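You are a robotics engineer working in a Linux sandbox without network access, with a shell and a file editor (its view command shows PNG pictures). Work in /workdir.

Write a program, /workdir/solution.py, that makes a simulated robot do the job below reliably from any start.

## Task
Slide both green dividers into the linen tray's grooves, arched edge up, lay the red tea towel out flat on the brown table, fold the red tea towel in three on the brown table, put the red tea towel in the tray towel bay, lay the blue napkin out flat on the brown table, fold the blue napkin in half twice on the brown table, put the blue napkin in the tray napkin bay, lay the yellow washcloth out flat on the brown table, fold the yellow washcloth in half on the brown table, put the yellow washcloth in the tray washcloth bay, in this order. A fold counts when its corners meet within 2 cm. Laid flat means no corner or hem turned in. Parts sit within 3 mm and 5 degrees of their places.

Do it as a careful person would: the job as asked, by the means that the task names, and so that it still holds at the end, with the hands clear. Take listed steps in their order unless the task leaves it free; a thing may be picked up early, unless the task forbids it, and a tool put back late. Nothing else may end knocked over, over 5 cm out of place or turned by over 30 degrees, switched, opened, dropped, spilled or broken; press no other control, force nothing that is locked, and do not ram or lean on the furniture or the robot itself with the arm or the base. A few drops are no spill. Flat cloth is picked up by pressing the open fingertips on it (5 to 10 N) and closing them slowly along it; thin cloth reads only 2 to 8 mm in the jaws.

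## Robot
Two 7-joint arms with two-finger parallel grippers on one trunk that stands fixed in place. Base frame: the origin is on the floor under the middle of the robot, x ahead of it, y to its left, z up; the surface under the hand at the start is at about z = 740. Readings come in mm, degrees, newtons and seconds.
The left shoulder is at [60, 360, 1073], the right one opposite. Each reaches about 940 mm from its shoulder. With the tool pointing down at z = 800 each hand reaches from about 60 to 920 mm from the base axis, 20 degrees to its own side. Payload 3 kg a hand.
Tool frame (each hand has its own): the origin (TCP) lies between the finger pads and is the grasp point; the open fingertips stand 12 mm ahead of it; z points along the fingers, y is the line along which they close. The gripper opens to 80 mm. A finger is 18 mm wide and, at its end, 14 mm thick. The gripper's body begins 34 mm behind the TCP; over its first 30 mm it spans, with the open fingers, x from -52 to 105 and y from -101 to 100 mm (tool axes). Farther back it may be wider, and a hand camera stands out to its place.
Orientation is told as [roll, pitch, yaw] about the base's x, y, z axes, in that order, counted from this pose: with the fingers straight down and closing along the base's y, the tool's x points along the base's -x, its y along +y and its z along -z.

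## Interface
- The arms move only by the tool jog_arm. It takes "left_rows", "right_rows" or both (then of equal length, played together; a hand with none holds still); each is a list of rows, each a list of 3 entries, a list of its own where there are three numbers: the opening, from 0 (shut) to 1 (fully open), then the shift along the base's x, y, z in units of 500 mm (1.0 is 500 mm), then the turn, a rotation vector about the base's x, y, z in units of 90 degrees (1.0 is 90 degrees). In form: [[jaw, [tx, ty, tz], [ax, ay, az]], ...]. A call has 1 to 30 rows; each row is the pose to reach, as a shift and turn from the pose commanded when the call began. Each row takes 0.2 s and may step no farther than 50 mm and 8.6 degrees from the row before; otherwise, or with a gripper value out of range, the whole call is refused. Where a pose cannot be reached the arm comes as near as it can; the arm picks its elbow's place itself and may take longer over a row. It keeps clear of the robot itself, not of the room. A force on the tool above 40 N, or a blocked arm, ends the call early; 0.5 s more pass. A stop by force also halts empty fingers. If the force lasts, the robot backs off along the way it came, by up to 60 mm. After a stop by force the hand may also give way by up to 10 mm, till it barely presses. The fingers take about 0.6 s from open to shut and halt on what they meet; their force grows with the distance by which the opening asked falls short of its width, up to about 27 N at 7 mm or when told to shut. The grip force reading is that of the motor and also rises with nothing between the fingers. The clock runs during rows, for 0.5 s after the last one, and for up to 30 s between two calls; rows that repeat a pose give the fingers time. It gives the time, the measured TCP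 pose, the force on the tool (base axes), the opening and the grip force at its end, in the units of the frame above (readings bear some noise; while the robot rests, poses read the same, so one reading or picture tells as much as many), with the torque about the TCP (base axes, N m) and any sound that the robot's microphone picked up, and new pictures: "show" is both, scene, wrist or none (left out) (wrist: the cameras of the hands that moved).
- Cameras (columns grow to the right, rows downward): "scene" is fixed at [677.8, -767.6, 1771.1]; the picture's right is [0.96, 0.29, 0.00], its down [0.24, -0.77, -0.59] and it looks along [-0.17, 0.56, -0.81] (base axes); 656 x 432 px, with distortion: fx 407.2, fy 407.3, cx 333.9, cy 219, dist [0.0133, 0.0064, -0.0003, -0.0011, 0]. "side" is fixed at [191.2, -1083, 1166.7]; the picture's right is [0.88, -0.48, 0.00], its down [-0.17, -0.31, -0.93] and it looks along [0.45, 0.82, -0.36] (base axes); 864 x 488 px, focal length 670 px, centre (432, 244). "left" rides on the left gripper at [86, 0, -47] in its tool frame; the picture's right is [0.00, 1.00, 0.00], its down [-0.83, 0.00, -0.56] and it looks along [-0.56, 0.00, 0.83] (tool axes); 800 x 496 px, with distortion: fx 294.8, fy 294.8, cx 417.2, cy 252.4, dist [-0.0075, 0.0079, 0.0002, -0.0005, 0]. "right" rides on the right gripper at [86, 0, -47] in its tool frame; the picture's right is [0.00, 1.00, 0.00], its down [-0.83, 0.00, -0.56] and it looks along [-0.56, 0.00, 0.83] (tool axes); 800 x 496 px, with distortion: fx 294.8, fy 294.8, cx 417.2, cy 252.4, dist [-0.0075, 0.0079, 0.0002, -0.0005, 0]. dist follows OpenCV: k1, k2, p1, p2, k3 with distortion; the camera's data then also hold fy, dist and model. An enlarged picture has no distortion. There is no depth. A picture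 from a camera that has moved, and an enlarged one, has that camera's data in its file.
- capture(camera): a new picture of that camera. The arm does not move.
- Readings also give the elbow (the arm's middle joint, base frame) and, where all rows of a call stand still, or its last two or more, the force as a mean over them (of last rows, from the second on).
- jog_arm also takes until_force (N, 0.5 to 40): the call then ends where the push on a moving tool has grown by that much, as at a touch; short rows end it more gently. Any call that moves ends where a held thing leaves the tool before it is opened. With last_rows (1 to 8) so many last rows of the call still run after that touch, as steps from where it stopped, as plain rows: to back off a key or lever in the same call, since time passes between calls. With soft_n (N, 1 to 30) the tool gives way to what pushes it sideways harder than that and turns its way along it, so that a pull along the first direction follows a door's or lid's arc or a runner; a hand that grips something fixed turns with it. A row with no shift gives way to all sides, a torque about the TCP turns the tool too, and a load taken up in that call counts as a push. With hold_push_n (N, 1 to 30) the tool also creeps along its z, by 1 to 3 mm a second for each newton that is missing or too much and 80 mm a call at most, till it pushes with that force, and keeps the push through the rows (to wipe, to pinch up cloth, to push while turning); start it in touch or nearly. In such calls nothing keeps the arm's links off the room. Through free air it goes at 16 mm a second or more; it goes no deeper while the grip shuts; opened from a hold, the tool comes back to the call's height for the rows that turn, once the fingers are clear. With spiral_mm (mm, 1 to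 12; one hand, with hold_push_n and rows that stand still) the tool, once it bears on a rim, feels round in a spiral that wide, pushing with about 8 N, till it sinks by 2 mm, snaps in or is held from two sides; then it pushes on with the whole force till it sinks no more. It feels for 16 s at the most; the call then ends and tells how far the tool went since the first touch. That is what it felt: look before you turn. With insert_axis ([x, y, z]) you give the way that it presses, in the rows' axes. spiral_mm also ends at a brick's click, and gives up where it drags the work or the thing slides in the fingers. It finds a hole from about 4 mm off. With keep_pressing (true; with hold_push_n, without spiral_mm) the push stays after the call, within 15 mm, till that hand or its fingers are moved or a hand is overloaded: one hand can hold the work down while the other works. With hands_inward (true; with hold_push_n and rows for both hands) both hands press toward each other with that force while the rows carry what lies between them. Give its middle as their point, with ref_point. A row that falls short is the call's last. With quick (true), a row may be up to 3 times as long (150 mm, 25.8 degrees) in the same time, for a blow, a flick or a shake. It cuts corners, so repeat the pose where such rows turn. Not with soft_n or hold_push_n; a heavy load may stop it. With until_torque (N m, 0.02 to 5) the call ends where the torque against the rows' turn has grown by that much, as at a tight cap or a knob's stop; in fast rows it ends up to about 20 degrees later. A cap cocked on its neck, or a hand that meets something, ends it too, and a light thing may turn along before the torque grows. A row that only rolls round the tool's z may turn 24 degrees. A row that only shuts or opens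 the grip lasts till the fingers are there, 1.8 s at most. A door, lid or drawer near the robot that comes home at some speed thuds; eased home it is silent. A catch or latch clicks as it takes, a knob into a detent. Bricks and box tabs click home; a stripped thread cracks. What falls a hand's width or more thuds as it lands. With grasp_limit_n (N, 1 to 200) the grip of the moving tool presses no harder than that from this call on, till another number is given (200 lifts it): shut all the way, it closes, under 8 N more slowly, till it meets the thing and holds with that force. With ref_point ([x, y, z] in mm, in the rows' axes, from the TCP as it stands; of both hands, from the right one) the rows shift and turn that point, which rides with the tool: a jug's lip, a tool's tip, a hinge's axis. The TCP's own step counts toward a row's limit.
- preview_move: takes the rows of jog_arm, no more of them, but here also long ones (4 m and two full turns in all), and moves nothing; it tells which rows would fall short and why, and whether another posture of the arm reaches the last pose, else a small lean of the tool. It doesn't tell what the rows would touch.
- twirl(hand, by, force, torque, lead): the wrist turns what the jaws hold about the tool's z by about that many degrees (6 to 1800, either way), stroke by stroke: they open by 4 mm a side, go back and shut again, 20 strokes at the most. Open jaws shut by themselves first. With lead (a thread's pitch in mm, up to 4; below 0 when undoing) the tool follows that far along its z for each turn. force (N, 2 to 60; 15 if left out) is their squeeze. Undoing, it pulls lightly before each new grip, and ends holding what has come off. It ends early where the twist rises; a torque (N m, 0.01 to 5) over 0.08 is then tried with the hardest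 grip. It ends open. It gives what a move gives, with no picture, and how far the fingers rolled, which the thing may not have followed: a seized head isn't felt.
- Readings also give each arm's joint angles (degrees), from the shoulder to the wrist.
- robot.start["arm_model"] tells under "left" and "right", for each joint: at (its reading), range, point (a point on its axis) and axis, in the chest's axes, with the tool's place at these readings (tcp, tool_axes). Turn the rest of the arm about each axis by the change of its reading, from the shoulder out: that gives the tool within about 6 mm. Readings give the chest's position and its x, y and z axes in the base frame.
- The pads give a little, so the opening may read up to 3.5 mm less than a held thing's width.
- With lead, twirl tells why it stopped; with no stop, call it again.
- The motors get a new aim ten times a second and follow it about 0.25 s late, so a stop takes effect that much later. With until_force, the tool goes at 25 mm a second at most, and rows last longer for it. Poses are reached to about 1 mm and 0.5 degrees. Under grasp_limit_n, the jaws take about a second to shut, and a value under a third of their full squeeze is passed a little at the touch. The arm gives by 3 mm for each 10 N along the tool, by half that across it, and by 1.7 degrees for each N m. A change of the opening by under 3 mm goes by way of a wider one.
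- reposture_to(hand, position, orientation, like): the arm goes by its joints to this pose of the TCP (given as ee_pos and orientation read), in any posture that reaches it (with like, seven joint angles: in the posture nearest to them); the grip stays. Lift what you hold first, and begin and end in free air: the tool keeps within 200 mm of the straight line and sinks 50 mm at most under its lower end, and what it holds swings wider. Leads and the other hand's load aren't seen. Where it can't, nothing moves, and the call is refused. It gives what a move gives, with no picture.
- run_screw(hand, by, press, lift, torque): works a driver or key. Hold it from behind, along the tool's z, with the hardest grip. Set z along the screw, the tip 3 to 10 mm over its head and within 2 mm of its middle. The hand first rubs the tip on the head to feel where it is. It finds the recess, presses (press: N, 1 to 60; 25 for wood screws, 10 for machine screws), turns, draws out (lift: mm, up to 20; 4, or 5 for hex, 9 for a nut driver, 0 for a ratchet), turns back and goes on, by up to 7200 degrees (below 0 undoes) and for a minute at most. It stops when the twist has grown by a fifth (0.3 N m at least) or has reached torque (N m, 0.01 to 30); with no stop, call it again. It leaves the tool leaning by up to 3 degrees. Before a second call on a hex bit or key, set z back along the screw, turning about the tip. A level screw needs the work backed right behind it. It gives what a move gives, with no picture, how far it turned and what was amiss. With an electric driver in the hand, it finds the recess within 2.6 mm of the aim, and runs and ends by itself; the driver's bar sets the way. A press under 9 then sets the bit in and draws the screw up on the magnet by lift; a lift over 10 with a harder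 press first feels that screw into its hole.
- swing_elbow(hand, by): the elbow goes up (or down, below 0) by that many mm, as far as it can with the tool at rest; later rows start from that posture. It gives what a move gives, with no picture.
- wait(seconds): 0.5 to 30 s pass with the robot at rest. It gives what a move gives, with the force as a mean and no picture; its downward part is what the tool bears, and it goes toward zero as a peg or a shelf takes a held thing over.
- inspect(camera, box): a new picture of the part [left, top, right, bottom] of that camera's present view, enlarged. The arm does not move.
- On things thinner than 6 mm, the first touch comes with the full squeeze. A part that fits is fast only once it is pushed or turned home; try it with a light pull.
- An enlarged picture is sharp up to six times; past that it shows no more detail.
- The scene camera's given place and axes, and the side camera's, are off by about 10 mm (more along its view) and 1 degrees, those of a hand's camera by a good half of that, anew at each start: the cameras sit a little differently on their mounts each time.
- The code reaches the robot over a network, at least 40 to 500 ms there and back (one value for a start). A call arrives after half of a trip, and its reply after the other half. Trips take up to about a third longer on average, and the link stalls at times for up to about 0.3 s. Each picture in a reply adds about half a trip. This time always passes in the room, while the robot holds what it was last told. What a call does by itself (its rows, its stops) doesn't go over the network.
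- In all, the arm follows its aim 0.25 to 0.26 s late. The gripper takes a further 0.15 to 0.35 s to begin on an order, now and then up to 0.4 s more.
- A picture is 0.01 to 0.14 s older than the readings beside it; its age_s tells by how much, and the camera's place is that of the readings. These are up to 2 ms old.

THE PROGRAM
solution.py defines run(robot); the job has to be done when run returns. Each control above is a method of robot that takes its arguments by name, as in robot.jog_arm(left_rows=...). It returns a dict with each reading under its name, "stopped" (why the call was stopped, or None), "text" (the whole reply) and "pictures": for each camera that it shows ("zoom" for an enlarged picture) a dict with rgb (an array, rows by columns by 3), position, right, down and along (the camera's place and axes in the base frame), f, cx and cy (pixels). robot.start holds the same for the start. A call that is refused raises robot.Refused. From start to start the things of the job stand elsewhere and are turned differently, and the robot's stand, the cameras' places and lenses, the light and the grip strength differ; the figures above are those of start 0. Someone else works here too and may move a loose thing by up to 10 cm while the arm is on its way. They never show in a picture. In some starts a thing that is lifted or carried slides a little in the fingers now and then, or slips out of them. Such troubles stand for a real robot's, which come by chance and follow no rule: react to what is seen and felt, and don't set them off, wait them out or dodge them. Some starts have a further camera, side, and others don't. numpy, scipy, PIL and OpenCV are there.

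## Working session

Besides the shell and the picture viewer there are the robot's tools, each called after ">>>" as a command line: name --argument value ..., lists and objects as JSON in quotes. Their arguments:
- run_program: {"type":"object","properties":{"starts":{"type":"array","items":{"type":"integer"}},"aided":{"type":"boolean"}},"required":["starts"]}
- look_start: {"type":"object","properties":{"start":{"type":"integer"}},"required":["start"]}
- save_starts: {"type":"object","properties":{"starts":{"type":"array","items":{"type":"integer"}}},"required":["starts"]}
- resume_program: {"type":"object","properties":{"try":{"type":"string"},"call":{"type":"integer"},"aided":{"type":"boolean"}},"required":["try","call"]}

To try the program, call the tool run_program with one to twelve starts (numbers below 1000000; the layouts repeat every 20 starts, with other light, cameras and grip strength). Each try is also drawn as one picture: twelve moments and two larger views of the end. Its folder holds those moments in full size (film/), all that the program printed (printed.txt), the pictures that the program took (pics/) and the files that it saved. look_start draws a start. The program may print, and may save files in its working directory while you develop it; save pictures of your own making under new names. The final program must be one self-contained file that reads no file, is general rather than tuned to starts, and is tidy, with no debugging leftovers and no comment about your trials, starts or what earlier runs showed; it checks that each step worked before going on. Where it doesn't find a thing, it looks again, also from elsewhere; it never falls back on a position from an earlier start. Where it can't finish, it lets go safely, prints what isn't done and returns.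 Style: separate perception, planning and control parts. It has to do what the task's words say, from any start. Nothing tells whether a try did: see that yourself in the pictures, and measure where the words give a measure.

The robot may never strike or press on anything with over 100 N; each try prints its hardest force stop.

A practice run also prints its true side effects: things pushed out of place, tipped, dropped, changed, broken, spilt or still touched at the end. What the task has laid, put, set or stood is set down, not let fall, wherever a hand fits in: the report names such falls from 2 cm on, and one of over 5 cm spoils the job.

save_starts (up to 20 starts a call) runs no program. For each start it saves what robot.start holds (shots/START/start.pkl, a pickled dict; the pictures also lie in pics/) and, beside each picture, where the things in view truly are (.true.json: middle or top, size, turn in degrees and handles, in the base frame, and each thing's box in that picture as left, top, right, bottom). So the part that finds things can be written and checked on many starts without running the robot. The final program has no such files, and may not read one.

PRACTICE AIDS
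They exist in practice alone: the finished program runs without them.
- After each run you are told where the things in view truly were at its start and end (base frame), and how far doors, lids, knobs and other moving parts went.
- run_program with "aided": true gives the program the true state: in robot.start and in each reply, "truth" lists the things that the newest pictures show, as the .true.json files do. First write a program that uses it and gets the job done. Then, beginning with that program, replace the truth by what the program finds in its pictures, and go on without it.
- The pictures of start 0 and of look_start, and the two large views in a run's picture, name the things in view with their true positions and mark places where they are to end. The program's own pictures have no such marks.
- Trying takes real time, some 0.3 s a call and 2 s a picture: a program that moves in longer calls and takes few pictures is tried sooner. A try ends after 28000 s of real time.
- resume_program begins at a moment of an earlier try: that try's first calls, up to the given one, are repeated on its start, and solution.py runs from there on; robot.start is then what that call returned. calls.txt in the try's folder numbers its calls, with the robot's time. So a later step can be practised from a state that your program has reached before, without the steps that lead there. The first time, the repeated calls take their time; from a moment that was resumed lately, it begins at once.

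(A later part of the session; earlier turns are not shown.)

>>> run_program --starts '[0,1]' --aided true

```text
start 0: the program ran to its end; ended at 233 s after 89 calls; force stops 0; side effects: none; picture: runs/011_start0/film.png
truly, at the start (base frame, mm): tray divider middle [779.0, -143.0, 771.0], turned 1.0 degrees; tray divider middle [827.0, -142.0, 771.0], turned 1.0 degrees; red tea towel middle [449.0, 341.0, 761.0]; brown table top [655.0, -60.0, 740.0], turned 90.0 degrees; tray towel bay top [434.0, -480.0, 748.0], turned 90.0 degrees; blue napkin middle [675.0, 374.0, 756.0]; tray napkin bay top [625.0, -480.0, 748.0], turned 90.0 degrees; yellow washcloth middle [716.0, 123.0, 758.0]; tray washcloth bay top [817.0, -480.0, 748.0], turned 90.0 degrees; slotted rest middle [803.0, -142.0, 750.0], turned -89.0 degrees; linen tray middle [625.0, -480.0, 762.0], turned 0.0 degrees
truly, at the end (base frame, mm): tray divider middle [779.0, -143.0, 771.0], turned 1.0 degrees; tray divider middle [827.0, -142.0, 771.0], turned 1.0 degrees; red tea towel middle [449.0, 341.0, 761.0]; brown table top [655.0, -60.0, 740.0], turned 90.0 degrees; tray towel bay top [434.0, -480.0, 748.0], turned 90.0 degrees; blue napkin middle [675.0, 374.0, 756.0]; tray napkin bay top [625.0, -480.0, 748.0], turned 90.0 degrees; yellow washcloth middle [716.0, 123.0, 758.0]; tray washcloth bay top [817.0, -480.0, 748.0], turned 90.0 degrees; linen tray middle [625.0, -480.0, 762.0], turned 0.0 degrees

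start 1: the program ran to its end; ended at 258 s after 94 calls; force stops 0; side effects: none; picture: runs/011_start1/film.png
truly, at the start (base frame, mm): tray divider middle [652.0, -155.0, 771.0], turned 9.0 degrees; tray divider middle [699.0, -147.0, 771.0], turned 9.0 degrees; red tea towel middle [449.0, 341.0, 761.0]; brown table top [655.0, -60.0, 740.0], turned 90.0 degrees; tray towel bay top [434.0, -480.0, 748.0], turned 90.0 degrees; blue napkin middle [675.0, 374.0, 756.0]; tray napkin bay top [625.0, -480.0, 748.0], turned 90.0 degrees; yellow washcloth middle [716.0, 123.0, 758.0]; tray washcloth bay top [817.0, -480.0, 748.0], turned 90.0 degrees; slotted rest middle [675.0, -151.0, 750.0], turned -81.0 degrees; linen tray middle [625.0, -480.0, 762.0], turned 0.0 degrees
truly, at the end (base frame, mm): tray divider middle [652.0, -155.0, 771.0], turned 9.0 degrees; tray divider middle [699.0, -147.0, 771.0], turned 9.0 degrees; red tea towel middle [449.0, 341.0, 761.0]; tray towel bay top [434.0, -480.0, 748.0], turned 90.0 degrees; blue napkin middle [675.0, 374.0, 756.0]; tray napkin bay top [625.0, -480.0, 748.0], turned 90.0 degrees; yellow washcloth middle [716.0, 123.0, 758.0]; tray washcloth bay top [817.0, -480.0, 748.0], turned 90.0 degrees; linen tray middle [625.0, -480.0, 762.0], turned 0.0 degrees; slotted rest middle [675.0, -151.0, 750.0], turned -81.0 degrees
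```

```bash
cd /workdir; head -2 runs/011_start0/log.txt | cut -c1-900; g(){ sed -E 's/F\[[^]]*\] w[0-9.]*//g; s/\.[0-9]//g; s/ t=[0-9]*//; s/\]\[[-0-9]*,[-0-9]*,/|/g; s/out of reach, approached as far as the arm can/OOR /; s/ E\[[^]]*\]//g' | cut -c1-200; }; grep "travel\|REACH\|out of\|STOP" runs/011_start0/log.txt | head -24 | g; echo; grep "travel\|repos\|out of\|STOP\|REF" runs/011_start1/log.txt | head -32 | g
```

```text
{'stopped': None, 'text': 'every row is in reach', 'every row is in reach': '', 'truth': [{'name': 'tray divider', 'centre': [779.0, -143.0, 771.0], 'size': [10.0, 292.0, 52.0], 'yaw': 1.0, 'tilt': 0, 'foot_top_z': [745.0, 797.0]}, {'name': 'tray divider', 'centre': [827.0, -142.0, 771.0], 'size': [10.0, 292.0, 52.0], 'yaw': 1.0, 'tilt': 0, 'foot_top_z': [745.0, 797.0]}, {'name': 'red tea towel', 'centre': [449.0, 341.0, 761.0], 'corners': [[400.0, 239.0, 753.0], [491.0, 260.0, 741.0], [467.0, 422.0, 741.0], [400.0, 454.0, 747.0]], 'top_z': 804.0}, {'name': 'brown table', 'top': [655.0, -60.0, 740.0], 'size': [1370.0, 700.0], 'yaw': 90.0}, {'name': 'tray towel bay', 'top': [434.0, -480.0, 748.0], 'size': [290.0, 175.0], 'yaw': 90.0}, {'name': 'blue napkin', 'centre': [675.0, 374.0, 756.0], 'corners': [[594.0, 247.0, 741.0], [720.0, 255.0, 745.0], [741.0, 446.0, 750.0], [629.0, 450.0, 770
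{'stopped': None, 'text': 'left hand would fall short: row 2, 3 (row 2: joint 1 at its end (1 is at the shoulder); short by 90.0 mm and 0.0 degrees; no clear posture reaches the last pose from here)', 'left hand would fall short': 'row 2, 3 (row 2: joint 1 at its end (1 is at the shoulder); short by 90.0 mm and 0.0 degrees; no clear posture reaches the last pose from here)', 'truth': [{'name': 'tray divider', 'centre': [779.0, -143.0, 771.0], 'size': [10.0, 292.0, 52.0], 'yaw': 1.0, 'tilt': 0, 'foot_top_z': [745.0, 797.0]}, {'name': 'tray divider', 'centre': [827.0, -142.0, 771.0], 'size': [10.0, 292.0, 52.0], 'yaw': 1.0, 'tilt': 0, 'foot_top_z': [745.0, 797.0]}, {'name': 'red tea towel', 'centre': [449.0, 341.0, 761.0], 'corners': [[400.0, 239.0, 753.0], [491.0, 260.0, 741.0], [467.0, 422.0, 741.0], [400.0, 454.0, 747.0]], 'top_z': 804.0}, {'name': 'brown table', 'top': [655.0, -60.0, 7
[1] travel<work  l:[584,130,1243|0]  J[12,23,11,59,6,120,26] r:[299,-482,1086|45]  J[1,-59,-24,160,-20,78,-52]
[2] travel<work  l:[409,389,957|45]  J[-6,-24,1,162,1,42,39]
[9] travel<work  l:[581,130,1245|0]  J[3,24,25,60,1,120,29]
[10] travel<work STOP in row 17 (left hand): the arm was blocked (forearm on something outside); the commanded pos l:[585,311,1046|-125]  J[-82,39,100,124,-50,71,-86] r:[336,132,1006|13]  J[23,6,38,12
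[11] travel<work  l:[586,312,1046|-125]  J[-82,39,100,124,-50,71,-85]
[12] reposture<travel hand posi orie like  l:[587,394,962|180]  J[-6,5,2,130,0,45,-183] r:[336,132,1006|13]  J[23,6,37,124,-3,47,49]
[13] travel<work  r:[336,132,1006|13]  J[23,6,37,124,-3,47,49]
[14] reposture<travel hand posi orie like  l:[587,394,962|180]  J[-6,5,2,130,0,45,-183] r:[354,394,962|-0]  J[68,54,0,54,0,64,69]
[15] travel<work  l:[587,394,961|180]  J[-6,5,2,130,0,45,-183] r:[354,393,962|-0]  J[68,53,0,55,0,64,69]
[17] carry<spread  l:[581,394,1021|-179]  J[-19,-1,15,127,1,54,-183] r:[355,388,993|0]  J[68,50,1,57,-1,65,68] right hand OOR row 5 (row 5: the arm would meet the other arm; short by 25 mm and 2 degre
[20] let_go<carry  l:[584,393,1020|-179]  J[91,6,-96,127,8,54,-188] r:[356,387,1004|0]  J[68,50,1,55,-1,67,68] right hand OOR row 4 (row 4: the arm would meet the other arm; short by 16 mm and 0 degre
[21] travel<work  l:[582,359,1050|-154]  J[101,20,-104,127,22,57,-170] r:[351,304,1013|5]  J[64,30,2,86,-1,56,61] right hand OOR row 3 (row 3: the arm would meet the other arm; short by 33 mm and 2 de
[22] travel<work  l:[581,358,1050|-154]  J[101,20,-105,127,22,57,-171]
[23] reposture<travel hand posi orie like  l:[581,130,1241|-0]  J[21,22,-1,61,10,119,23] r:[351,304,1013|5]  J[64,30,2,86,-1,56,61]
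[24] travel<work  r:[351,304,1013|5]  J[64,30,2,86,-1,56,61]
[25] reposture<travel hand posi orie like  l:[581,129,1242|-0]  J[21,22,-1,61,10,119,23] r:[299,-479,1090|44]  J[-27,-55,0,161,0,74,-72]
[26] travel<work  l:[581,129,1242|-0]  J[21,22,-1,61,10,120,23] r:[300,-479,1090|44]  J[-27,-55,0,161,0,74,-71]
[27] travel<work  l:[748,237,962|-89]  J[5,33,7,88,-4,59,-77] r:[749,2,962|90]  J[14,54,25,54,-21,75,-55]
[32] travel<work  l:[581,129,1244|0]  J[10,23,15,60,5,120,26] r:[301,-483,1090|44]  J[-26,-55,-1,160,-1,74,-71]
[33] travel<work  l:[352,236,962|-90]  J[19,-33,4,168,3,44,-70] r:[352,2,965|89]  J[1,-8,50,141,8,44,-44]
[38] travel<work  l:[580,128,1239|0]  J[21,22,0,60,9,120,23] r:[299,-478,1091|45]  J[-33,-56,5,161,5,75,-76]
[39] travel<work  l:[302,480,1092|-45]  J[8,-62,-28,159,-24,80,-47] r:[410,1,962|-0]  J[-48,-35,91,132,43,57,16]
[43] carry<lay_in  r:[815,-572,1081|0]  J[-164,-70,93,51,75,93,-36] right hand OOR row 6 (row 6: joint 1 at its end (1 is at the shoulder); short by 15 mm and 1 degrees)
[47] travel<work  l:[577,131,1241|0]  J[21,21,-1,63,9,119,23] r:[300,-478,1089|45]  J[-88,-80,43,157,43,98,-117]

[1] travel<work  l:[581,130,1242|0]  J[13,22,11,61,6,119,26] r:[296,-480,1089|45]  J[0,-60,-22,160,-20,78,-52]
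[2] reposture<straighten hand posi orie like  l:[581,130,1242|0]  J[13,22,11,61,6,119,26] r:[298,-480,1089|45]  J[-27,-56,0,161,0,74,-72]
[3] travel<work  l:[409,393,962|45]  J[-6,-25,1,162,1,43,39]
[10] travel<work  l:[581,128,1241|0]  J[2,24,27,60,0,119,29]
[11] reposture<straighten hand posi orie like  l:[581,129,1241|-0]  J[20,22,1,60,9,120,23] r:[298,-480,1089|45]  J[-27,-56,0,161,0,74,-72]
[12] travel<work  l:[587,394,961|-180]  J[5,5,-9,130,1,46,-185] r:[353,394,962|-0]  J[-86,-67,122,51,54,75,52]
   REFUSED reposture_to it found no way there; nothing moved
[14] carry<spread  l:[581,392,1019|-179]  J[4,-1,-7,128,0,53,-183] r:[356,387,993|0]  J[-83,-65,118,54,55,76,50] right hand OOR row 5 (row 5: the arm would meet the other arm; short by 26 mm and 1 deg
[17] let_go<carry  l:[582,393,1019|-179]  J[3,-1,-6,128,0,53,-182] r:[358,387,996|0]  J[-84,-64,120,53,54,76,51] right hand OOR row 4 (row 4: the arm would meet the other arm; short by 24 mm and 0 deg
   REFUSED reposture_to it found no way there; nothing moved
[18] travel<work  l:[581,130,1244|-0]  J[-119,-46,96,56,49,134,0] r:[299,-480,1090|45]  J[-25,-55,-2,161,-2,74,-71]
[19] reposture<straighten hand posi orie like  l:[581,130,1242|0]  J[19,22,2,60,9,120,24] r:[299,-480,1090|45]  J[-25,-55,-2,161,-2,74,-71]
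[20] travel<work  l:[748,237,963|-90]  J[2,33,9,88,-6,60,-77] r:[746,3,962|90]  J[15,54,24,55,-20,74,-55]
[25] reposture<straighten hand posi orie like  l:[515,238,952|-90]  J[4,-3,11,141,1,41,-76] r:[516,3,953|90]  J[38,14,0,118,1,48,-52]
[26] travel<work  l:[581,128,1243|-0]  J[10,23,15,60,5,119,26] r:[299,-479,1088|45]  J[0,-59,-22,160,-20,78,-52]
[27] reposture<straighten hand posi orie like  l:[581,128,1243|-0]  J[10,23,15,60,5,119,26] r:[300,-480,1088|45]  J[-26,-55,0,161,0,74,-72]
[28] travel<work  l:[354,237,962|-90]  J[19,-32,4,167,3,45,-70] r:[351,0,959|89]  J[-1,-8,52,142,9,43,-45]
[29] reposture<straighten hand posi orie like  l:[354,237,963|-90]  J[19,-32,4,167,3,45,-70] r:[352,0,960|90]  J[50,-5,1,142,1,42,-40]
[34] travel<work  l:[581,129,1241|0]  J[20,22,0,61,9,119,23] r:[298,-480,1089|45]  J[3,-61,-24,160,-22,79,-50]
[35] reposture<straighten hand posi orie like  l:[581,129,1241|-0]  J[20,22,0,61,9,119,23] r:[299,-480,1089|45]  J[-27,-55,0,161,0,74,-72]
[36] travel<work  l:[301,481,1088|-45]  J[7,-61,-28,159,-24,80,-48] r:[409,0,963|-0]  J[-48,-20,92,134,27,49,27]
[37] reposture<straighten hand posi orie like  l:[301,481,1088|-45]  J[7,-61,-27,159,-24,80,-48] r:[408,1,962|-0]  J[30,1,16,135,0,44,46]
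[38] reposture<straighten hand posi orie like  l:[300,480,1089|-45]  J[-26,-55,0,161,0,74,-72] r:[408,0,962|-0]  J[30,1,16,135,0,44,46]
[46] travel<work  l:[581,128,1242|0]  J[-10,27,45,61,-6,119,34] r:[299,-481,1090|45]  J[-9,-57,-15,160,-13,76,-59]
[47] reposture<straighten hand posi orie like  l:[581,129,1242|0]  J[20,22,1,61,9,119,24] r:[299,-482,1090|45]  J[-9,-57,-15,160,-13,76,-59]
[48] travel<work  l:[409,390,962|44]  J[2,-25,-7,162,-4,43,43]
[55] travel<work  l:[582,130,1241|0]  J[8,23,18,61,4,119,27]
[56] travel<work  l:[587,394,962|-179]  J[44,8,-48,129,8,46,-189] r:[358,395,959|-0]  J[59,56,18,52,-16,66,74]
[57] reposture<straighten hand posi orie like  l:[587,394,962|-179]  J[-2,5,-1,130,0,46,-184] r:[358,395,959|-0]  J[59,56,18,52,-16,66,74]
[59] carry<spread  l:[583,392,1021|-179]  J[-4,-1,0,127,0,53,-183] r:[354,388,993|0]  J[59,51,18,56,-15,66,74] right hand OOR row 5 (row 5: the arm would meet the other arm; short by 25 mm and 1 degre
[62] let_go<carry  l:[583,395,1017|-179]  J[89,7,-94,128,9,53,-190] r:[352,389,1005|0]  J[59,51,17,55,-15,68,74] right hand OOR row 4 (row 4: the arm would meet the other arm; short by 15 mm and 0 deg
[63] reposture<straighten hand posi orie like  l:[583,395,1017|-179]  J[37,0,-41,127,0,53,-183] r:[352,388,1005|0]  J[59,51,17,55,-15,68,74]
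```

```bash
cd /workdir && ls && wc -l src/*.py dev/*.py && ls runs | tail -30
```

```text
__pycache__
dev
pics
runs
shots
solution.py
src
start0
v
   103 src/a_base.py
   141 src/b_camera.py
   211 src/c_rigid.py
   109 src/d_cloth.py
   170 src/e_plan.py
   154 src/f_cloth_plan.py
   161 src/g_arms.py
    73 src/h_scene.py
   187 src/i_dividers.py
   236 src/j_cloth.py
   111 src/k_linen.py
     7 src/z_job.py
    48 dev/cal2.py
    73 dev/cal_test.py
    19 dev/col.py
    42 dev/dbg2.py
    17 dev/dc.py
    44 dev/debug.py
    31 dev/dry.py
     9 dev/dv.py
    15 dev/e1.py
    25 dev/e2.py
    20 dev/e3.py
   116 dev/e4.py
    18 dev/e5.py
    60 dev/e6.py
     1 dev/keys.py
    61 dev/lib0.py
    94 dev/lib1.py
    11 dev/mont.py
   118 dev/per1.py
    11 dev/sheet.py
    11 dev/summ.py
    23 dev/t.py
    11 dev/x1.py
    32 dev/x2.py
    41 dev/x3.py
    20 dev/x4.py
  2634 total
008_start3
008_start7
008_start8
008_start9
009_start0
009_start1
009_start10
009_start11
009_start2
009_start3
009_start4
009_start5
009_start6
009_start7
009_start8
009_start9
010_start0
010_start1
010_start10
010_start11
010_start2
010_start3
010_start4
010_start5
010_start6
010_start7
010_start8
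010_start9
011_start0
011_start1
```

```bash
cd /workdir && cat src/a_base.py src/b_camera.py src/d_cloth.py
```

```text
"""Fits the linen tray's two dividers, then spreads, folds and stows three cloths.

Lengths are in mm, angles in degrees, places in the robot's base frame. The parts:
geometry, perception (pictures to poses and outlines), planning (poses and outlines to
grasps and paths), control (the arms) and the job that ties them together.
"""
import itertools
import math
from collections import namedtuple

import cv2
import numpy as np
from scipy import ndimage
from scipy.optimize import least_squares
from scipy.spatial.transform import Rotation

# The robot.
HANDS = ("left", "right")
SHOULDER = {"left": (60.0, 360.0, 1073.0), "right": (60.0, -360.0, 1073.0)}
ARM_LENGTH, ARM_FOLDED = 719.0, 240.0  # shoulder to wrist, at the most and at the least
WRIST_BACK, WRIST_ASIDE = 207.0, 88.0  # the wrist, from the TCP
FINGERTIP = 12.3                       # ahead of the TCP
FULL_OPENING = 80.0
CAMERA_AT = np.array([86.0, 0.0, -47.0])
CAMERA_ALONG = np.array([-0.559, 0.0, 0.829])
NOMINAL_TABLE = 740.0

# The tray and its dividers.
TRAY_LENGTH, TRAY_WIDTH = 580.0, 313.0
TRAY_RIM, TRAY_FLOOR = 45.0, 8.0       # above the table
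GROOVE_AT, RIB_OUTSIDE = 98.0, 12.4    # from the tray's middle, from the groove's middle
BAY_PITCH = 191.5
DIVIDER_THICK, DIVIDER_LENGTH, DIVIDER_HEIGHT = 10.0, 292.0, 52.0
ARCH_RUN, ARCH_RISE = 36.0, 15.0
REST_LENGTH, REST_WIDTH = 180.0, 80.0

# The cloths, in the order of their bays. Each fold brings a hem over by a share of the side.
Cloth = namedtuple("Cloth", "name colour length width thick")
TOWEL = Cloth("red tea towel", "red", 430.0, 275.0, 2.0)
NAPKIN = Cloth("blue napkin", "blue", 292.0, 292.0, 2.0)
WASHCLOTH = Cloth("yellow washcloth", "yellow", 260.0, 260.0, 3.5)
CLOTHS = (TOWEL, NAPKIN, WASHCLOTH)


class Unfinished(Exception):
    """A step could not be brought to its end."""


# ======================================================================================
# Geometry
# ======================================================================================

UP = np.array([0.0, 0.0, 1.0])
Pose = namedtuple("Pose", "at axes")


def vec(*values):
    return np.array(values, float)


def size(v):
    return float(np.linalg.norm(v))


def unit(v):
    return np.asarray(v, float) / max(size(v), 1e-9)


def lifted(xy, z):
    """The point or points with these x and y at height z."""
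    xy = np.asarray(xy, float)[..., :2]
    return np.concatenate([xy, np.full(xy.shape[:-1] + (1,), float(z))], axis=-1)


def heading(v):
    return math.degrees(math.atan2(v[1], v[0]))


def toward(angle):
    return vec(math.cos(math.radians(angle)), math.sin(math.radians(angle)))


def left_of(v):
    return vec(-v[1], v[0])


def cross2(a, b):
    return a[..., 0] * b[..., 1] - a[..., 1] * b[..., 0]


def turn(axis, angle):
    return Rotation.from_rotvec(unit(axis) * math.radians(angle)).as_matrix()


def angle_of(rotation):
    return math.degrees(Rotation.from_matrix(rotation).magnitude())


def tool(yaw=0.0, pitch=0.0, roll=0.0):
    """The tool's axes for an orientation as the robot tells it."""
    return (Rotation.from_euler("xyz", [roll, pitch, yaw], degrees=True).as_matrix()
            @ np.diag([-1.0, 1.0, -1.0]))


# ======================================================================================
# Perception: cameras
# ======================================================================================

class View:
    """A hand camera's picture with its geometry, corrected by the camera's mount error."""

    def __init__(self, picture, mount=np.zeros(6)):
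        self.rgb = picture["rgb"]
        u, _, vt = np.linalg.svd(
            np.column_stack([picture["right"], picture["down"], picture["along"]]))
        self.at = np.array(picture["position"], float) + u @ vt @ mount[:3]
        self.axes = u @ vt @ Rotation.from_rotvec(mount[3:]).as_matrix()
        self.matrix = np.array([[picture["f"], 0, picture["cx"]],
                                [0, picture.get("fy", picture["f"]), picture["cy"]],
                                [0, 0, 1]], float)
        self.dist = np.array(picture.get("dist", np.zeros(5)), float)

    def slopes(self, points):
        """Where points lie on the image plane at unit distance."""
        local = (np.asarray(points, float) - self.at) @ self.axes
        return local[..., :2] / np.maximum(local[..., 2:], 1e-3)

    def slopes_of_pixels(self, pixels):
        pixels = np.asarray(pixels, float).reshape(-1, 1, 2)
        return cv2.undistortPoints(pixels, self.matrix, self.dist).reshape(-1, 2)

    def pixels(self, slopes):
        x, y = np.moveaxis(np.clip(slopes, -2.5, 2.5), -1, 0)
        k1, k2, p1, p2, k3 = self.dist
        r2 = x * x + y * y
        gain = 1 + r2 * (k1 + r2 * (k2 + r2 * k3))
        bent = np.stack([x * gain + 2 * p1 * x * y + p2 * (r2 + 2 * x * x),
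                         y * gain + 2 * p2 * x * y + p1 * (r2 + 2 * y * y)], -1)
        return bent * np.diag(self.matrix)[:2] + self.matrix[:2, 2]

    def sees(self, slopes):
        """True where the picture shows the room: within its frame and off the open fingers."""
        pixels = self.pixels(slopes)
        framed = ((pixels > 2) & (pixels < vec(*self.rgb.shape[1::-1]) - 3)).all(-1)
        fingers = (slopes[..., 1] > 0.25) & (abs(slopes[..., 0]) > 0.3) | (slopes[..., 1] > 0.7)
        return framed & ~fingers

    def rays(self, slopes):
        return lifted(slopes, 1) @ self.axes.T

    def on_level(self, slopes, z):
        """Where the rays through image points meet the level z."""
        rays = self.rays(slopes)
        return self.at[:2] + rays[..., :2] * (z - self.at[2]) / np.minimum(rays[..., 2:], -0.05)

    def colours(self, points):
        """The colours at a 2-D array of points, and where they are valid."""
        slopes = self.slopes(points)
        pixels = self.pixels(slopes).astype(np.float32)
        rgb = cv2.remap(self.rgb, pixels[..., 0], pixels[..., 1], cv2.INTER_CUBIC)
        return rgb, self.sees(slopes)


class Plan:
    """A view redrawn as a map of one level; rows run along x and columns along y."""

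    def __init__(self, view, centre, half, z, cell=1.0):
        self.origin, self.cell = np.asarray(centre, float)[:2] - half, cell
        steps = cell * np.arange(int(2 * half / cell))
        self.xy = self.origin + np.stack(np.meshgrid(steps, steps, indexing="ij"), -1)
        self.rgb, self.seen = view.colours(lifted(self.xy, z))

    def place(self, pixels):
        return self.origin + self.cell * np.asarray(pixels, float)[..., ::-1]

    def pixel(self, xy):
        return ((np.asarray(xy, float) - self.origin) / self.cell)[..., ::-1]


def morph(mask, operation, radius):
    disk = cv2.getStructuringElement(cv2.MORPH_ELLIPSE, (2 * radius + 1,) * 2)
    return cv2.morphologyEx(mask.astype(np.uint8), operation, disk) > 0


def contours(mask):
    found = cv2.findContours(mask.astype(np.uint8), cv2.RETR_EXTERNAL, cv2.CHAIN_APPROX_NONE)[0]
    return [contour[:, 0] for contour in found]


def match_features(views, centre):
    """Rows of (view, other view, image point, other image point) that show the same spot."""
    sift = cv2.SIFT_create(1500, contrastThreshold=0.008)
    features = []
    for view in views:
        plan = Plan(view, centre, 420, NOMINAL_TABLE + 5)
        spots, marks = sift.detectAndCompute(cv2.cvtColor(plan.rgb, cv2.COLOR_RGB2GRAY),
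                                             morph(plan.seen, cv2.MORPH_ERODE, 8).astype(np.uint8))
        xy = plan.place(np.reshape([spot.pt for spot in spots], (-1, 2)))
        features.append((xy, marks, view.slopes(lifted(xy, NOMINAL_TABLE + 5))))
    rows = []
    for (i, a), (j, b) in itertools.combinations(enumerate(features), 2):
        if min(len(a[0]), len(b[0])) < 2:
            continue
        near = np.linalg.norm(a[0][:, None] - b[0][None], axis=2) < 45
        for pair in cv2.BFMatcher().knnMatch(a[1], b[1], k=2, mask=near.astype(np.uint8)):
            if len(pair) == 2 and pair[0].distance < min(260, 0.7 * pair[1].distance):
                rows.append((i, j, *a[2][pair[0].queryIdx], *b[2][pair[0].trainIdx]))
    return np.reshape(rows, (-1, 6))


def calibrate(pictures, centre):
    """The mount error under which one camera's rays meet best, and the heights they meet at."""
    views = [View(picture) for picture in pictures]
    matches = match_features(views, centre)
    if len(matches) < 40:
        return None, None
    i, j = matches[:, :2].astype(int).T
    axes, places = np.array([v.axes for v in views]), np.array([v.at for v in views])

    def meet(mount):
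        at = places + axes @ mount[:3]
        turned = axes @ Rotation.from_rotvec(mount[3:]).as_matrix()
        a = np.einsum("nij,nj->ni", turned[i], lifted(matches[:, 2:4], 1))
        b = np.einsum("nij,nj->ni", turned[j], lifted(matches[:, 4:6], 1))
        normal, base = np.cross(a, b), at[j] - at[i]
        sine = np.linalg.norm(normal, axis=1)
        depth = (np.cross(base, b) * normal).sum(1) / sine ** 2
        return (base * normal).sum(1) / sine, at[i, 2] + a[:, 2] * depth, sine

    usual = vec(5, 5, 10, 0.01, 0.01, 0.01)
    mount = np.zeros(6)
    for scale in (4, 1.5, 0.5):
        mount = least_squares(lambda m: np.r_[meet(m)[0], 0.5 * m / usual], mount,
                              loss="cauchy", f_scale=scale, x_scale=usual).x
    gaps, heights, sine = meet(mount)
    return mount, heights[(abs(gaps) < 1) & (sine > 0.2)]


def table_height(heights):
    """The level near the nominal one at which most matched spots lie."""
    levels = NOMINAL_TABLE + np.arange(-25, 25, 0.5)
    level = levels[np.argmax((abs(heights[:, None] - levels) < 2).sum(0))]
    return float(np.median(heights[abs(heights - level) < 3]))


# ======================================================================================
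# Perception: cloths
# ======================================================================================

Tip = namedtuple("Tip", "at index arms inward angle trueness")


def cloth_tones(plan, area):
    """For each colour, where a map shows it for sure and where it may, judged against the table."""
    rgb = cv2.GaussianBlur(plan.rgb.astype(np.float32), (0, 0), 0.8)
    tone = np.log(rgb + 4)
    sample = tone[area][::7]
    warm, sandy = sample[:, 0] - sample[:, 1], sample[:, 1] - sample[:, 2]
    brown = ((warm > 0.08) & (warm < 0.5) & (sandy > 0.08) & (sandy < 0.55)
             & (abs(warm - sandy) < 0.2) & (sample[:, 1] < 5.1))
    tone -= np.median(sample[brown] if brown.sum() > 200 else sample, axis=0)
    u, v, light = tone[..., 0] - tone[..., 1], tone[..., 1] - tone[..., 2], tone.mean(-1)
    glaring = (rgb[..., 1] > 232) & (rgb.max(-1) > 246)
    sure = {"red": (u - v > 0.42) & (u > 0.25) & (light > -0.7),
            "blue": (u + v < -1.1) & (v < -0.45) & (light > -1),
            "yellow": (v - u > 0.55) & (u > -0.42) & (light > -0.3)
            | glaring & (rgb[..., 0] > 246) & (rgb[..., 2] < 200)}
    likely = {"red": (u - v > 0.24) & (light > -0.55) | glaring
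              | (light > 0.5) & (v - u < 0.15) & (u + v > -0.75),
              "blue": (u + v < -0.8) & (v < -0.35) | glaring & (rgb[..., 2] > rgb[..., 0]),
              "yellow": (v - u > 0.3) & (u > -0.45) & (light > -0.1)
              | (v - u > 0.6) & (u > -0.3) & (light > -0.9)
              | (glaring | (light > 0.6) & (u < -0.08)) & (rgb[..., 2] <= rgb[..., 0])}
    return {colour: morph(mask & area, cv2.MORPH_OPEN, 2) for colour, mask in sure.items()}, likely


def cloth_mask(plan, colour, area):
    """The region of a map that the cloth of this colour covers, or None."""
    area = area & plan.seen
    if area.sum() < 5000:
        return None
    sure, likely = cloth_tones(plan, area)
    if not sure[colour].any():
        return None
    distance = {name: ndimage.distance_transform_edt(~mask) for name, mask in sure.items() if mask.any()}
    nearest = distance[colour] < np.min(list(distance.values()), axis=0) + 3
    mask = likely[colour] & area & nearest & (distance[colour] < (42 if colour == "red" else 120))
    mask = morph(ndimage.binary_fill_holes(morph(mask, cv2.MORPH_CLOSE, 2)), cv2.MORPH_OPEN, 1)
    labels, count = ndimage.label(mask)
    mask = labels == 1 + np.argmax(np.bincount(labels[sure[colour]], minlength=count + 2)[1:])
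    return mask if mask.sum() > 3000 else None


def fit_line(points):
    """A point on the best line, its direction from first to last, and the scatter about it."""
    middle = points.mean(0)
    _, spread, ways = np.linalg.svd(points - middle, full_matrices=False)
    return middle, ways[0] * np.sign(ways[0] @ (points[-1] - points[0])), spread[1] / math.sqrt(len(points))


def bell(value, width):
    return math.exp(-0.5 * (value / width) ** 2)


class Outline:
    """A cloth's border on the table, counter-clockwise with a point every millimetre."""

    def __init__(self, plan, mask):
        self.plan, self.mask = plan, mask
        self.area, self.centre = float(mask.sum()), plan.xy[mask].mean(0)
        self.cut_off = (mask & ~ndimage.binary_erosion(plan.seen, iterations=3)).sum() > 20
        loop = ndimage.gaussian_filter1d(plan.place(max(contours(mask), key=len)), 1.5, axis=0, mode="wrap")
        loop = loop if cross2(loop, np.roll(loop, -1, 0)).sum() > 0 else loop[::-1]
        loop = np.vstack([loop, loop[:1]])
        run = np.r_[0, np.cumsum(np.linalg.norm(np.diff(loop, axis=0), axis=1))]
        self.points = np.column_stack([np.interp(np.arange(run[-1]), run, values) for values in loop.T])
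        before = self.points - np.roll(self.points, 16, 0)
        after = np.roll(self.points, -16, 0) - self.points
        bend = np.degrees(np.arctan2(cross2(before, after), (before * after).sum(1)))
        peaks = (bend > 30) & (bend >= ndimage.maximum_filter1d(bend, 31, mode="wrap"))
        self.tips = [self.tip(index) for index in np.flatnonzero(peaks)]

    def arc(self, first, last):
        """The border's points from one index on to another."""
        count = len(self.points)
        return self.points[(first + np.arange((last - first) % count + 1)) % count]

    def tip(self, index):
        """A bend of the border, with how much it looks like one of the cloth's own corners."""
        (a, back, rough_a), (b, on, rough_b) = (fit_line(self.arc(index - 36, index - 5)[::-1]),
                                                fit_line(self.arc(index + 5, index + 36)))
        angle, at = math.degrees(math.acos(np.clip(back @ on, -1, 1))), self.points[index]
        meet = a + back * cross2(b - a, on) / cross2(back, on) if 12 < angle < 168 else at
        blunt = np.linalg.norm(self.arc(index - 8, index + 8) - meet, axis=1).min()
        trueness = (bell(angle - 89, 12) * bell(max(blunt - 2, 0), 2.5)
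                    * bell(max(rough_a, rough_b, 0.45) - 0.45, 0.8))
        inward = unit(back + on) if angle < 120 else unit(left_of(on - back))
        return Tip(meet if blunt < 4 else at, index, (back, on), inward, angle, trueness)

    def covers(self, xy):
        """True for those places that lie on the cloth."""
        column, row = np.moveaxis(np.clip(np.round(self.plan.pixel(xy)).astype(int), 0, len(self.mask) - 1), -1, 0)
        return self.mask[row, column]

    def box(self):
        """The corners of the smallest rectangle round the cloth."""
        return cv2.boxPoints(cv2.minAreaRect(self.points.astype(np.float32))).astype(float)

    def corners(self):
        """The border's outermost points toward the four corners of its box, counter-clockwise."""
        box = self.box()
        ways = [unit(box[k] - box[k - 1]) + unit(box[k] - box[(k + 1) % 4]) for k in range(4)]
        return sorted((self.tip(int(np.argmax(self.points @ way))) for way in ways), key=lambda tip: tip.index)
```

```bash
cd /workdir && cat src/e_plan.py src/f_cloth_plan.py
```

```text
# ======================================================================================
# Planning: reach, viewpoints and divider grasps
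# ======================================================================================

def stretch(hand, pose):
    """The distance from shoulder to wrist with the tool at this pose."""
    span = pose.at - WRIST_BACK * pose.axes[:, 2] - SHOULDER[hand]
    along = span @ pose.axes[:, 2]
    return math.hypot(along, math.sqrt(max(span @ span - along ** 2, 0)) - WRIST_ASIDE)


def reach_margin(hand, pose):
    return ARM_LENGTH - stretch(hand, pose)


def within_reach(hand, pose):
    """The pose, moved in or out at its height if the arm cannot stretch or fold that far."""
    outward = unit(lifted(pose.at - WRIST_BACK * pose.axes[:, 2] - SHOULDER[hand], 0))
    for _ in range(8):
        now = stretch(hand, pose)
        if ARM_FOLDED - 6 <= now <= ARM_LENGTH - 4:
            break
        pose = Pose(pose.at + outward * (np.clip(now, ARM_FOLDED - 6, ARM_LENGTH - 4) - now), pose.axes)
    return pose


def easy_yaw(hand, at):
    """The yaw at which the last joint stands in the middle of its range."""
    return heading(at[:2] - SHOULDER[hand][:2]) + (-45 if hand == "left" else 45)


def twist(hand, pose):
    """How far the tool is turned from its easy yaw; the wrist allows about 160 either way."""
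    forward = -pose.axes[:2, 0] - left_of(pose.axes[:2, 1])
    return (heading(forward) - easy_yaw(hand, pose.at) + 180) % 360 - 180


def feasible(hand, pose):
    return ARM_FOLDED < stretch(hand, pose) < ARM_LENGTH - 6 and abs(twist(hand, pose)) < 157


def upright_posture(model, chest, hand, pose):
    """The joint angles that give this tool pose with the elbow straight up."""
    def miss(free):
        at, axes = vec(*model["tcp"]), np.transpose(model["tool_axes"])
        changes = np.insert(free, 2, 0) - model["at"]
        for point, axis, change in reversed(list(zip(model["point"], model["axis"], changes))):
            rotation = turn(axis, change)
            at, axes = point + rotation @ (at - point), rotation @ axes
        return np.r_[chest + at - pose.at, 200 * Rotation.from_matrix(axes @ pose.axes.T).as_rotvec()]

    bearing = heading(pose.at - SHOULDER[hand]) * model["axis"][0][2]
    guess = vec(bearing, 0, 110, 0, 70, -45 + twist(hand, pose) * model["axis"][6][2])
    return np.insert(least_squares(miss, guess).x, 2, 0)


def flipped(pose):
    """The same grasp with the two fingers changing places."""
    return Pose(pose.at, pose.axes * (-1, -1, 1))


def viewpoint(target, height, yaw, pitch):
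    """The tool pose whose camera looks at a target from this height above it."""
    axes = tool(yaw, pitch)
    along = axes @ CAMERA_ALONG
    return Pose(target + along * height / along[2] - axes @ CAMERA_AT, axes)


def overhead(hand, target, height, yaw, pitch=32):
    """A viewpoint within reach, with the picture's rows level with yaw or its opposite."""
    for lower in np.arange(1, 0.5, -0.05):
        for slant, angle in itertools.product((0, 8, 16), (yaw, yaw + 180)):
            pose = viewpoint(target, height * lower, angle, pitch - slant)
            if feasible(hand, pose):
                return pose
    return viewpoint(target, height, yaw, pitch)


def compose(a, b):
    return Pose(a.at + a.axes @ b.at, a.axes @ b.axes)


def inverse(pose):
    return Pose(-pose.axes.T @ pose.at, pose.axes.T)


def is_standing(divider):
    return divider.axes[2, 2] > 0.94 and abs(divider.axes[2, 0]) < 0.2


def is_seated(divider, tray, side, floor_z):
    """True if the divider stands in that groove, both ends down, arch up."""
    feet = divider.at + np.array([(0, end * DIVIDER_LENGTH / 2, -DIVIDER_HEIGHT / 2)
                                  for end in (-1, 1)]) @ divider.axes.T
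    off = feet[:, :2] - tray.groove(side)
    return (is_standing(divider) and abs(off @ tray.along).max() < 5
            and abs(feet[:, 2] - floor_z).max() < 6)


def top_grasp(divider, shifts=(0, 15, 30, 45)):
    """The right hand's grasp on a standing divider's top, as near its middle as reach allows."""
    along = divider.axes[:, 1] * np.sign(divider.axes[:2, 1] @ (vec(0, 1) + 0.01))
    across = unit(np.cross(along, UP))
    arch = np.cross(across, along)
    for shift in shifts:
        tilt, lean = min(shift / 4, 10), 3 * (shift > 40)
        axes = (turn(across, tilt) @ turn(along, -lean)
                @ np.column_stack([-along, -across, -arch]))
        grasp = Pose(divider.at - shift * along + (10 + tilt / 2) * arch, axes)
        if reach_margin("right", grasp) > 5:
            break
    return grasp


def crosswise_grasp(divider, table_z):
    """A grasp from above across the middle of a divider that lies or leans anyhow."""
    along = divider.axes[:, 1]
    across = unit(np.cross(along, UP))
    half_height = abs(divider.axes[2, ::2]) @ (DIVIDER_THICK / 2, DIVIDER_HEIGHT / 2)
    tips = max(divider.at[2] - min(half_height, 8) + 1, table_z + 1.5)
    return Pose(lifted(divider.at, tips + FINGERTIP),
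                np.column_stack([along, across, np.cross(along, across)]))


def end_grasp(divider, table_z):
    """The left hand's grasp across a flat divider from which a quarter turn stands it up."""
    arch = unit(lifted(divider.axes[:, 2], 0))
    outward = np.cross(UP, arch)
    tips = max(divider.at[2] - DIVIDER_THICK / 2, table_z) + 1
    return Pose(lifted(divider.at + 92 * outward, tips + FINGERTIP),
                np.column_stack([outward, arch, -UP]))


def held_pose(hand_pose, divider, width):
    """The divider in the tool's frame once pads that far apart have squared and centred it."""
    held = compose(inverse(hand_pose), divider)
    gripped = held.axes[:, 0 if width < 25 else 2]
    gripped = gripped * np.sign(gripped[1])
    square = turn(np.cross(gripped, (0, 1, 0)), math.degrees(math.acos(min(gripped[1], 1))))
    return Pose(square @ held.at * (1, 0, 1), square @ held.axes)


def divider_over_groove(tray, side, sense, shift, foot_z, tilt):
    """A divider above a groove, shifted along it and tilted so that its right end is lower."""
    along = lifted(tray.across * np.sign(tray.across[1]), 0)
    across = np.cross(along, UP)
    axes = turn(across, tilt) @ np.column_stack([sense * across, sense * along, UP])
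    foot = lifted(tray.groove(side), foot_z) + shift * along
    return Pose(foot + axes[:, 2] * DIVIDER_HEIGHT / 2, axes)


def divider_on_table(divider, spot, table_z):
    """Where to set down a held divider: on its foot, or flat with its arch away from the robot."""
    rise = divider.axes[2, 2]
    if abs(rise) < 0.7:
        face = UP * np.sign(divider.axes[2, 0])
        axes = np.column_stack([face, np.cross((1, 0, 0), face), (1, 0, 0)])
    else:
        along = vec(0, np.sign(divider.axes[1, 1]), 0)
        arch = UP if rise > 0 else turn((0, 1, 0), -30) @ -UP
        axes = np.column_stack([np.cross(along, arch), along, arch])
    return Pose(lifted(spot, table_z - (divider_corners() @ axes.T)[:, 2].min()), axes)


def rest_border(dividers):
    """The largest y that the rest under these standing dividers can reach."""
    return max(d.at[1] + abs(d.axes[1, :2]) @ (REST_WIDTH / 2 - 24, REST_LENGTH / 2)
               for d in dividers)


# ======================================================================================
# Planning: where to pinch a cloth
# ======================================================================================

# A pinch: where the inner pad stands on the cloth, and the way from the hem into the cloth.
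Pinch = namedtuple("Pinch", "at inward")
Hem = namedtuple("Hem", "score first second")
BITE = 30.0


def diagonal(cloth):
    return math.hypot(cloth.length, cloth.width)


def footing(outline, pinch):
    """The share of the inner fingertip that would stand on the cloth."""
    grid = np.array(list(itertools.product((1, 6, 11), (-7, -3, 0, 3, 7))))
    return outline.covers(pinch.at + grid @ np.array([pinch.inward, left_of(pinch.inward)])).mean()


def tip_pinch(outline, tip, deeper=0):
    """A pinch that closes along the middle line of a tip."""
    for bite in BITE + deeper + np.arange(2, 50, 4):
        pinch = Pinch(tip.at + bite * tip.inward, tip.inward)
        if footing(outline, pinch) > 0.9:
            break
    return pinch


def hem_pinch(outline, tip, sense, start=11, deeper=0):
    """A pinch across the border, counter-clockwise (1) or clockwise (-1) from a tip."""
    for run, slant in sorted(itertools.product(range(start, start + 50, 4), (0, 25, 50)),
                             key=lambda option: option[0] + option[1] / 2):
        index = tip.index + sense * run
        near = sorted((index + sense * 3, index + sense * 40))
        along = sense * fit_line(outline.arc(*near))[1]
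        inward = toward(heading(along) + sense * (90 - slant))
        pinch = Pinch(outline.points[index % len(outline.points)] + (BITE + deeper) * inward, inward)
        if footing(outline, pinch) > 0.85:
            break
    return pinch


def find_hems(outline, cloth):
    """Pairs of tips that one of the cloth's own hems seems to join, the likeliest first."""
    hems = []
    for a, b in itertools.permutations(outline.tips, 2):
        arc, span, way = outline.arc(a.index, b.index), size(b.at - a.at), unit(b.at - a.at)
        if not 170 < span < 1.06 * cloth.length or len(arc) > 1.4 * span:
            continue
        bow = np.quantile(abs(cross2(way, arc - a.at)), 0.75)
        true = sorted(tip.trueness * bell(1 - arm @ way, 0.1) for tip, arm in ((a, a.arms[1]), (b, -b.arms[0])))
        sharp = min(1.0, (180 - max(a.angle, b.angle)) / 70)
        whole = max(bell(span / side - 0.99, 0.07) for side in (cloth.length, cloth.width))
        hems.append(Hem(bell(bow, 0.05 * span) * (0.1 + 0.9 * true[1]) * sharp
                        * (0.3 + 0.3 * true[0] + 0.4 * whole), a, b))
    return sorted(hems, key=lambda hem: -hem.score)


def far_ends(outline):
    """The two tips that lie farthest apart, the truer corner last."""
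    tips = outline.tips if len(outline.tips) > 1 else outline.corners()
    ends = max(itertools.combinations(tips, 2), key=lambda pair: size(pair[0].at - pair[1].at))
    return sorted(ends, key=lambda tip: tip.trueness)


def slant_pinches(outline, cloth):
    """Pinches at both ends of a drawn-out cloth; a square's off its diagonal, to part its corners."""
    a, b = far_ends(outline)
    if cloth.length > cloth.width:
        return tip_pinch(outline, a), tip_pinch(outline, b)
    sense = max((-1, 1), key=lambda s: abs(cross2(unit(a.at - b.at), b.arms[s > 0])))
    return tip_pinch(outline, a), hem_pinch(outline, b, sense, start=55)


def middle_pinch(outline, a, b, deeper=0):
    """A pinch across the border, halfway between two neighbouring corners."""
    arc = outline.arc(a.index, b.index)
    inward = left_of(unit(b.at - a.at))
    return Pinch(arc[len(arc) // 2] + (BITE + deeper) * inward, inward)


# ======================================================================================
# Planning: the hands' poses and paths for cloth
# ======================================================================================

Grip = namedtuple("Grip", "pinch yaw pose")


def tip_pose(xy, z, axes):
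    """The tool pose that has the fingertips at this place."""
    return Pose(lifted(xy, z) - FINGERTIP * axes[:, 2], axes)


def leaning(hand, pose, most=50):
    """The pose with the fingers slanted from or toward the shoulder as far as reach demands."""
    axis = np.cross(lifted(pose.at - SHOULDER[hand], 0), UP) * np.sign(stretch(hand, pose) - ARM_LENGTH / 2)
    for angle in range(0, most + 1, 2):
        leant = Pose(pose.at, turn(axis, angle) @ pose.axes)
        if ARM_FOLDED < stretch(hand, leant) < ARM_LENGTH - 15:
            break
    return leant


def plan_grip(hand, pinch, z, outward=None):
    """How a hand can make a pinch at height z, with its camera outward if that is given; or None."""
    options = []
    for yaw, lean in itertools.product(heading(pinch.inward) + vec(90, -90), (0, 8, -8, 16, -16)):
        pose = tip_pose(pinch.at, z + 7 * abs(math.sin(math.radians(lean))),
                        turn(lifted(pinch.inward, 0), lean) @ tool(yaw))
        if feasible(hand, pose) and reach_margin(hand, pose) > 14:
            cost = abs(lean) / 8 + abs(twist(hand, pose)) / 200
            options.append((cost + (0 if outward is None else 4 * toward(yaw) @ outward), Grip(pinch, yaw, pose)))
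    return min(options, key=lambda option: option[0])[1] if options else None


def body_extent(yaw, way):
    """How far an upright gripper's body reaches from its fingers in this direction."""
    ahead = toward(yaw) @ way
    return max(52 * ahead, -105 * ahead) + 101 * abs(cross2(toward(yaw), way))


def plan_pair(pinches, z):
    """The two hands' grips for two pinches, the cloth's body on the far side if possible; or None."""
    options = []
    for left, right in (pinches, pinches[::-1]):
        way = unit(left.at - right.at)
        grips = {"left": plan_grip("left", left, z, way), "right": plan_grip("right", right, z, -way)}
        if way[1] > -0.25 and all(grips.values()) and size(left.at - right.at) > 20 + (
                body_extent(grips["left"].yaw, -way) + body_extent(grips["right"].yaw, way)):
            options.append((way[1] + (cross2(left.inward + right.inward, way) > 0), grips))
    return max(options, key=lambda option: option[0])[1] if options else None


def pair_steps(grips, middle, z, span, bearing=90.0, tilt=0.0):
    """Both hands' poses with their line, right to left, at this bearing and the fingers tilted ahead."""
    swing = bearing - heading(grips["left"].pinch.at - grips["right"].pinch.at)
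    slant = turn(lifted(toward(bearing), 0), -tilt)
    return {hand: tip_pose(middle + sign * span / 2 * toward(bearing), z, slant @ tool(grips[hand].yaw + swing))
            for hand, sign in zip(HANDS, (1, -1))}


def in_step(*stages):
    """Paths for the hands from a list of poses that they are to pass together."""
    return {hand: [stage[hand] for stage in stages] for hand in stages[0]}


def fold_arc(start, end, z, end_z, count=10):
    """Fingertip places along the arch that carries a hem over without pulling on the rest."""
    height = 0.4 * size(end - start)
    for angle in np.linspace(0, math.pi, count + 1)[1:]:
        share = (1 - math.cos(angle)) / 2
        yield start + share * (end - start), z + share * (end_z - z) + height * math.sin(angle)
```

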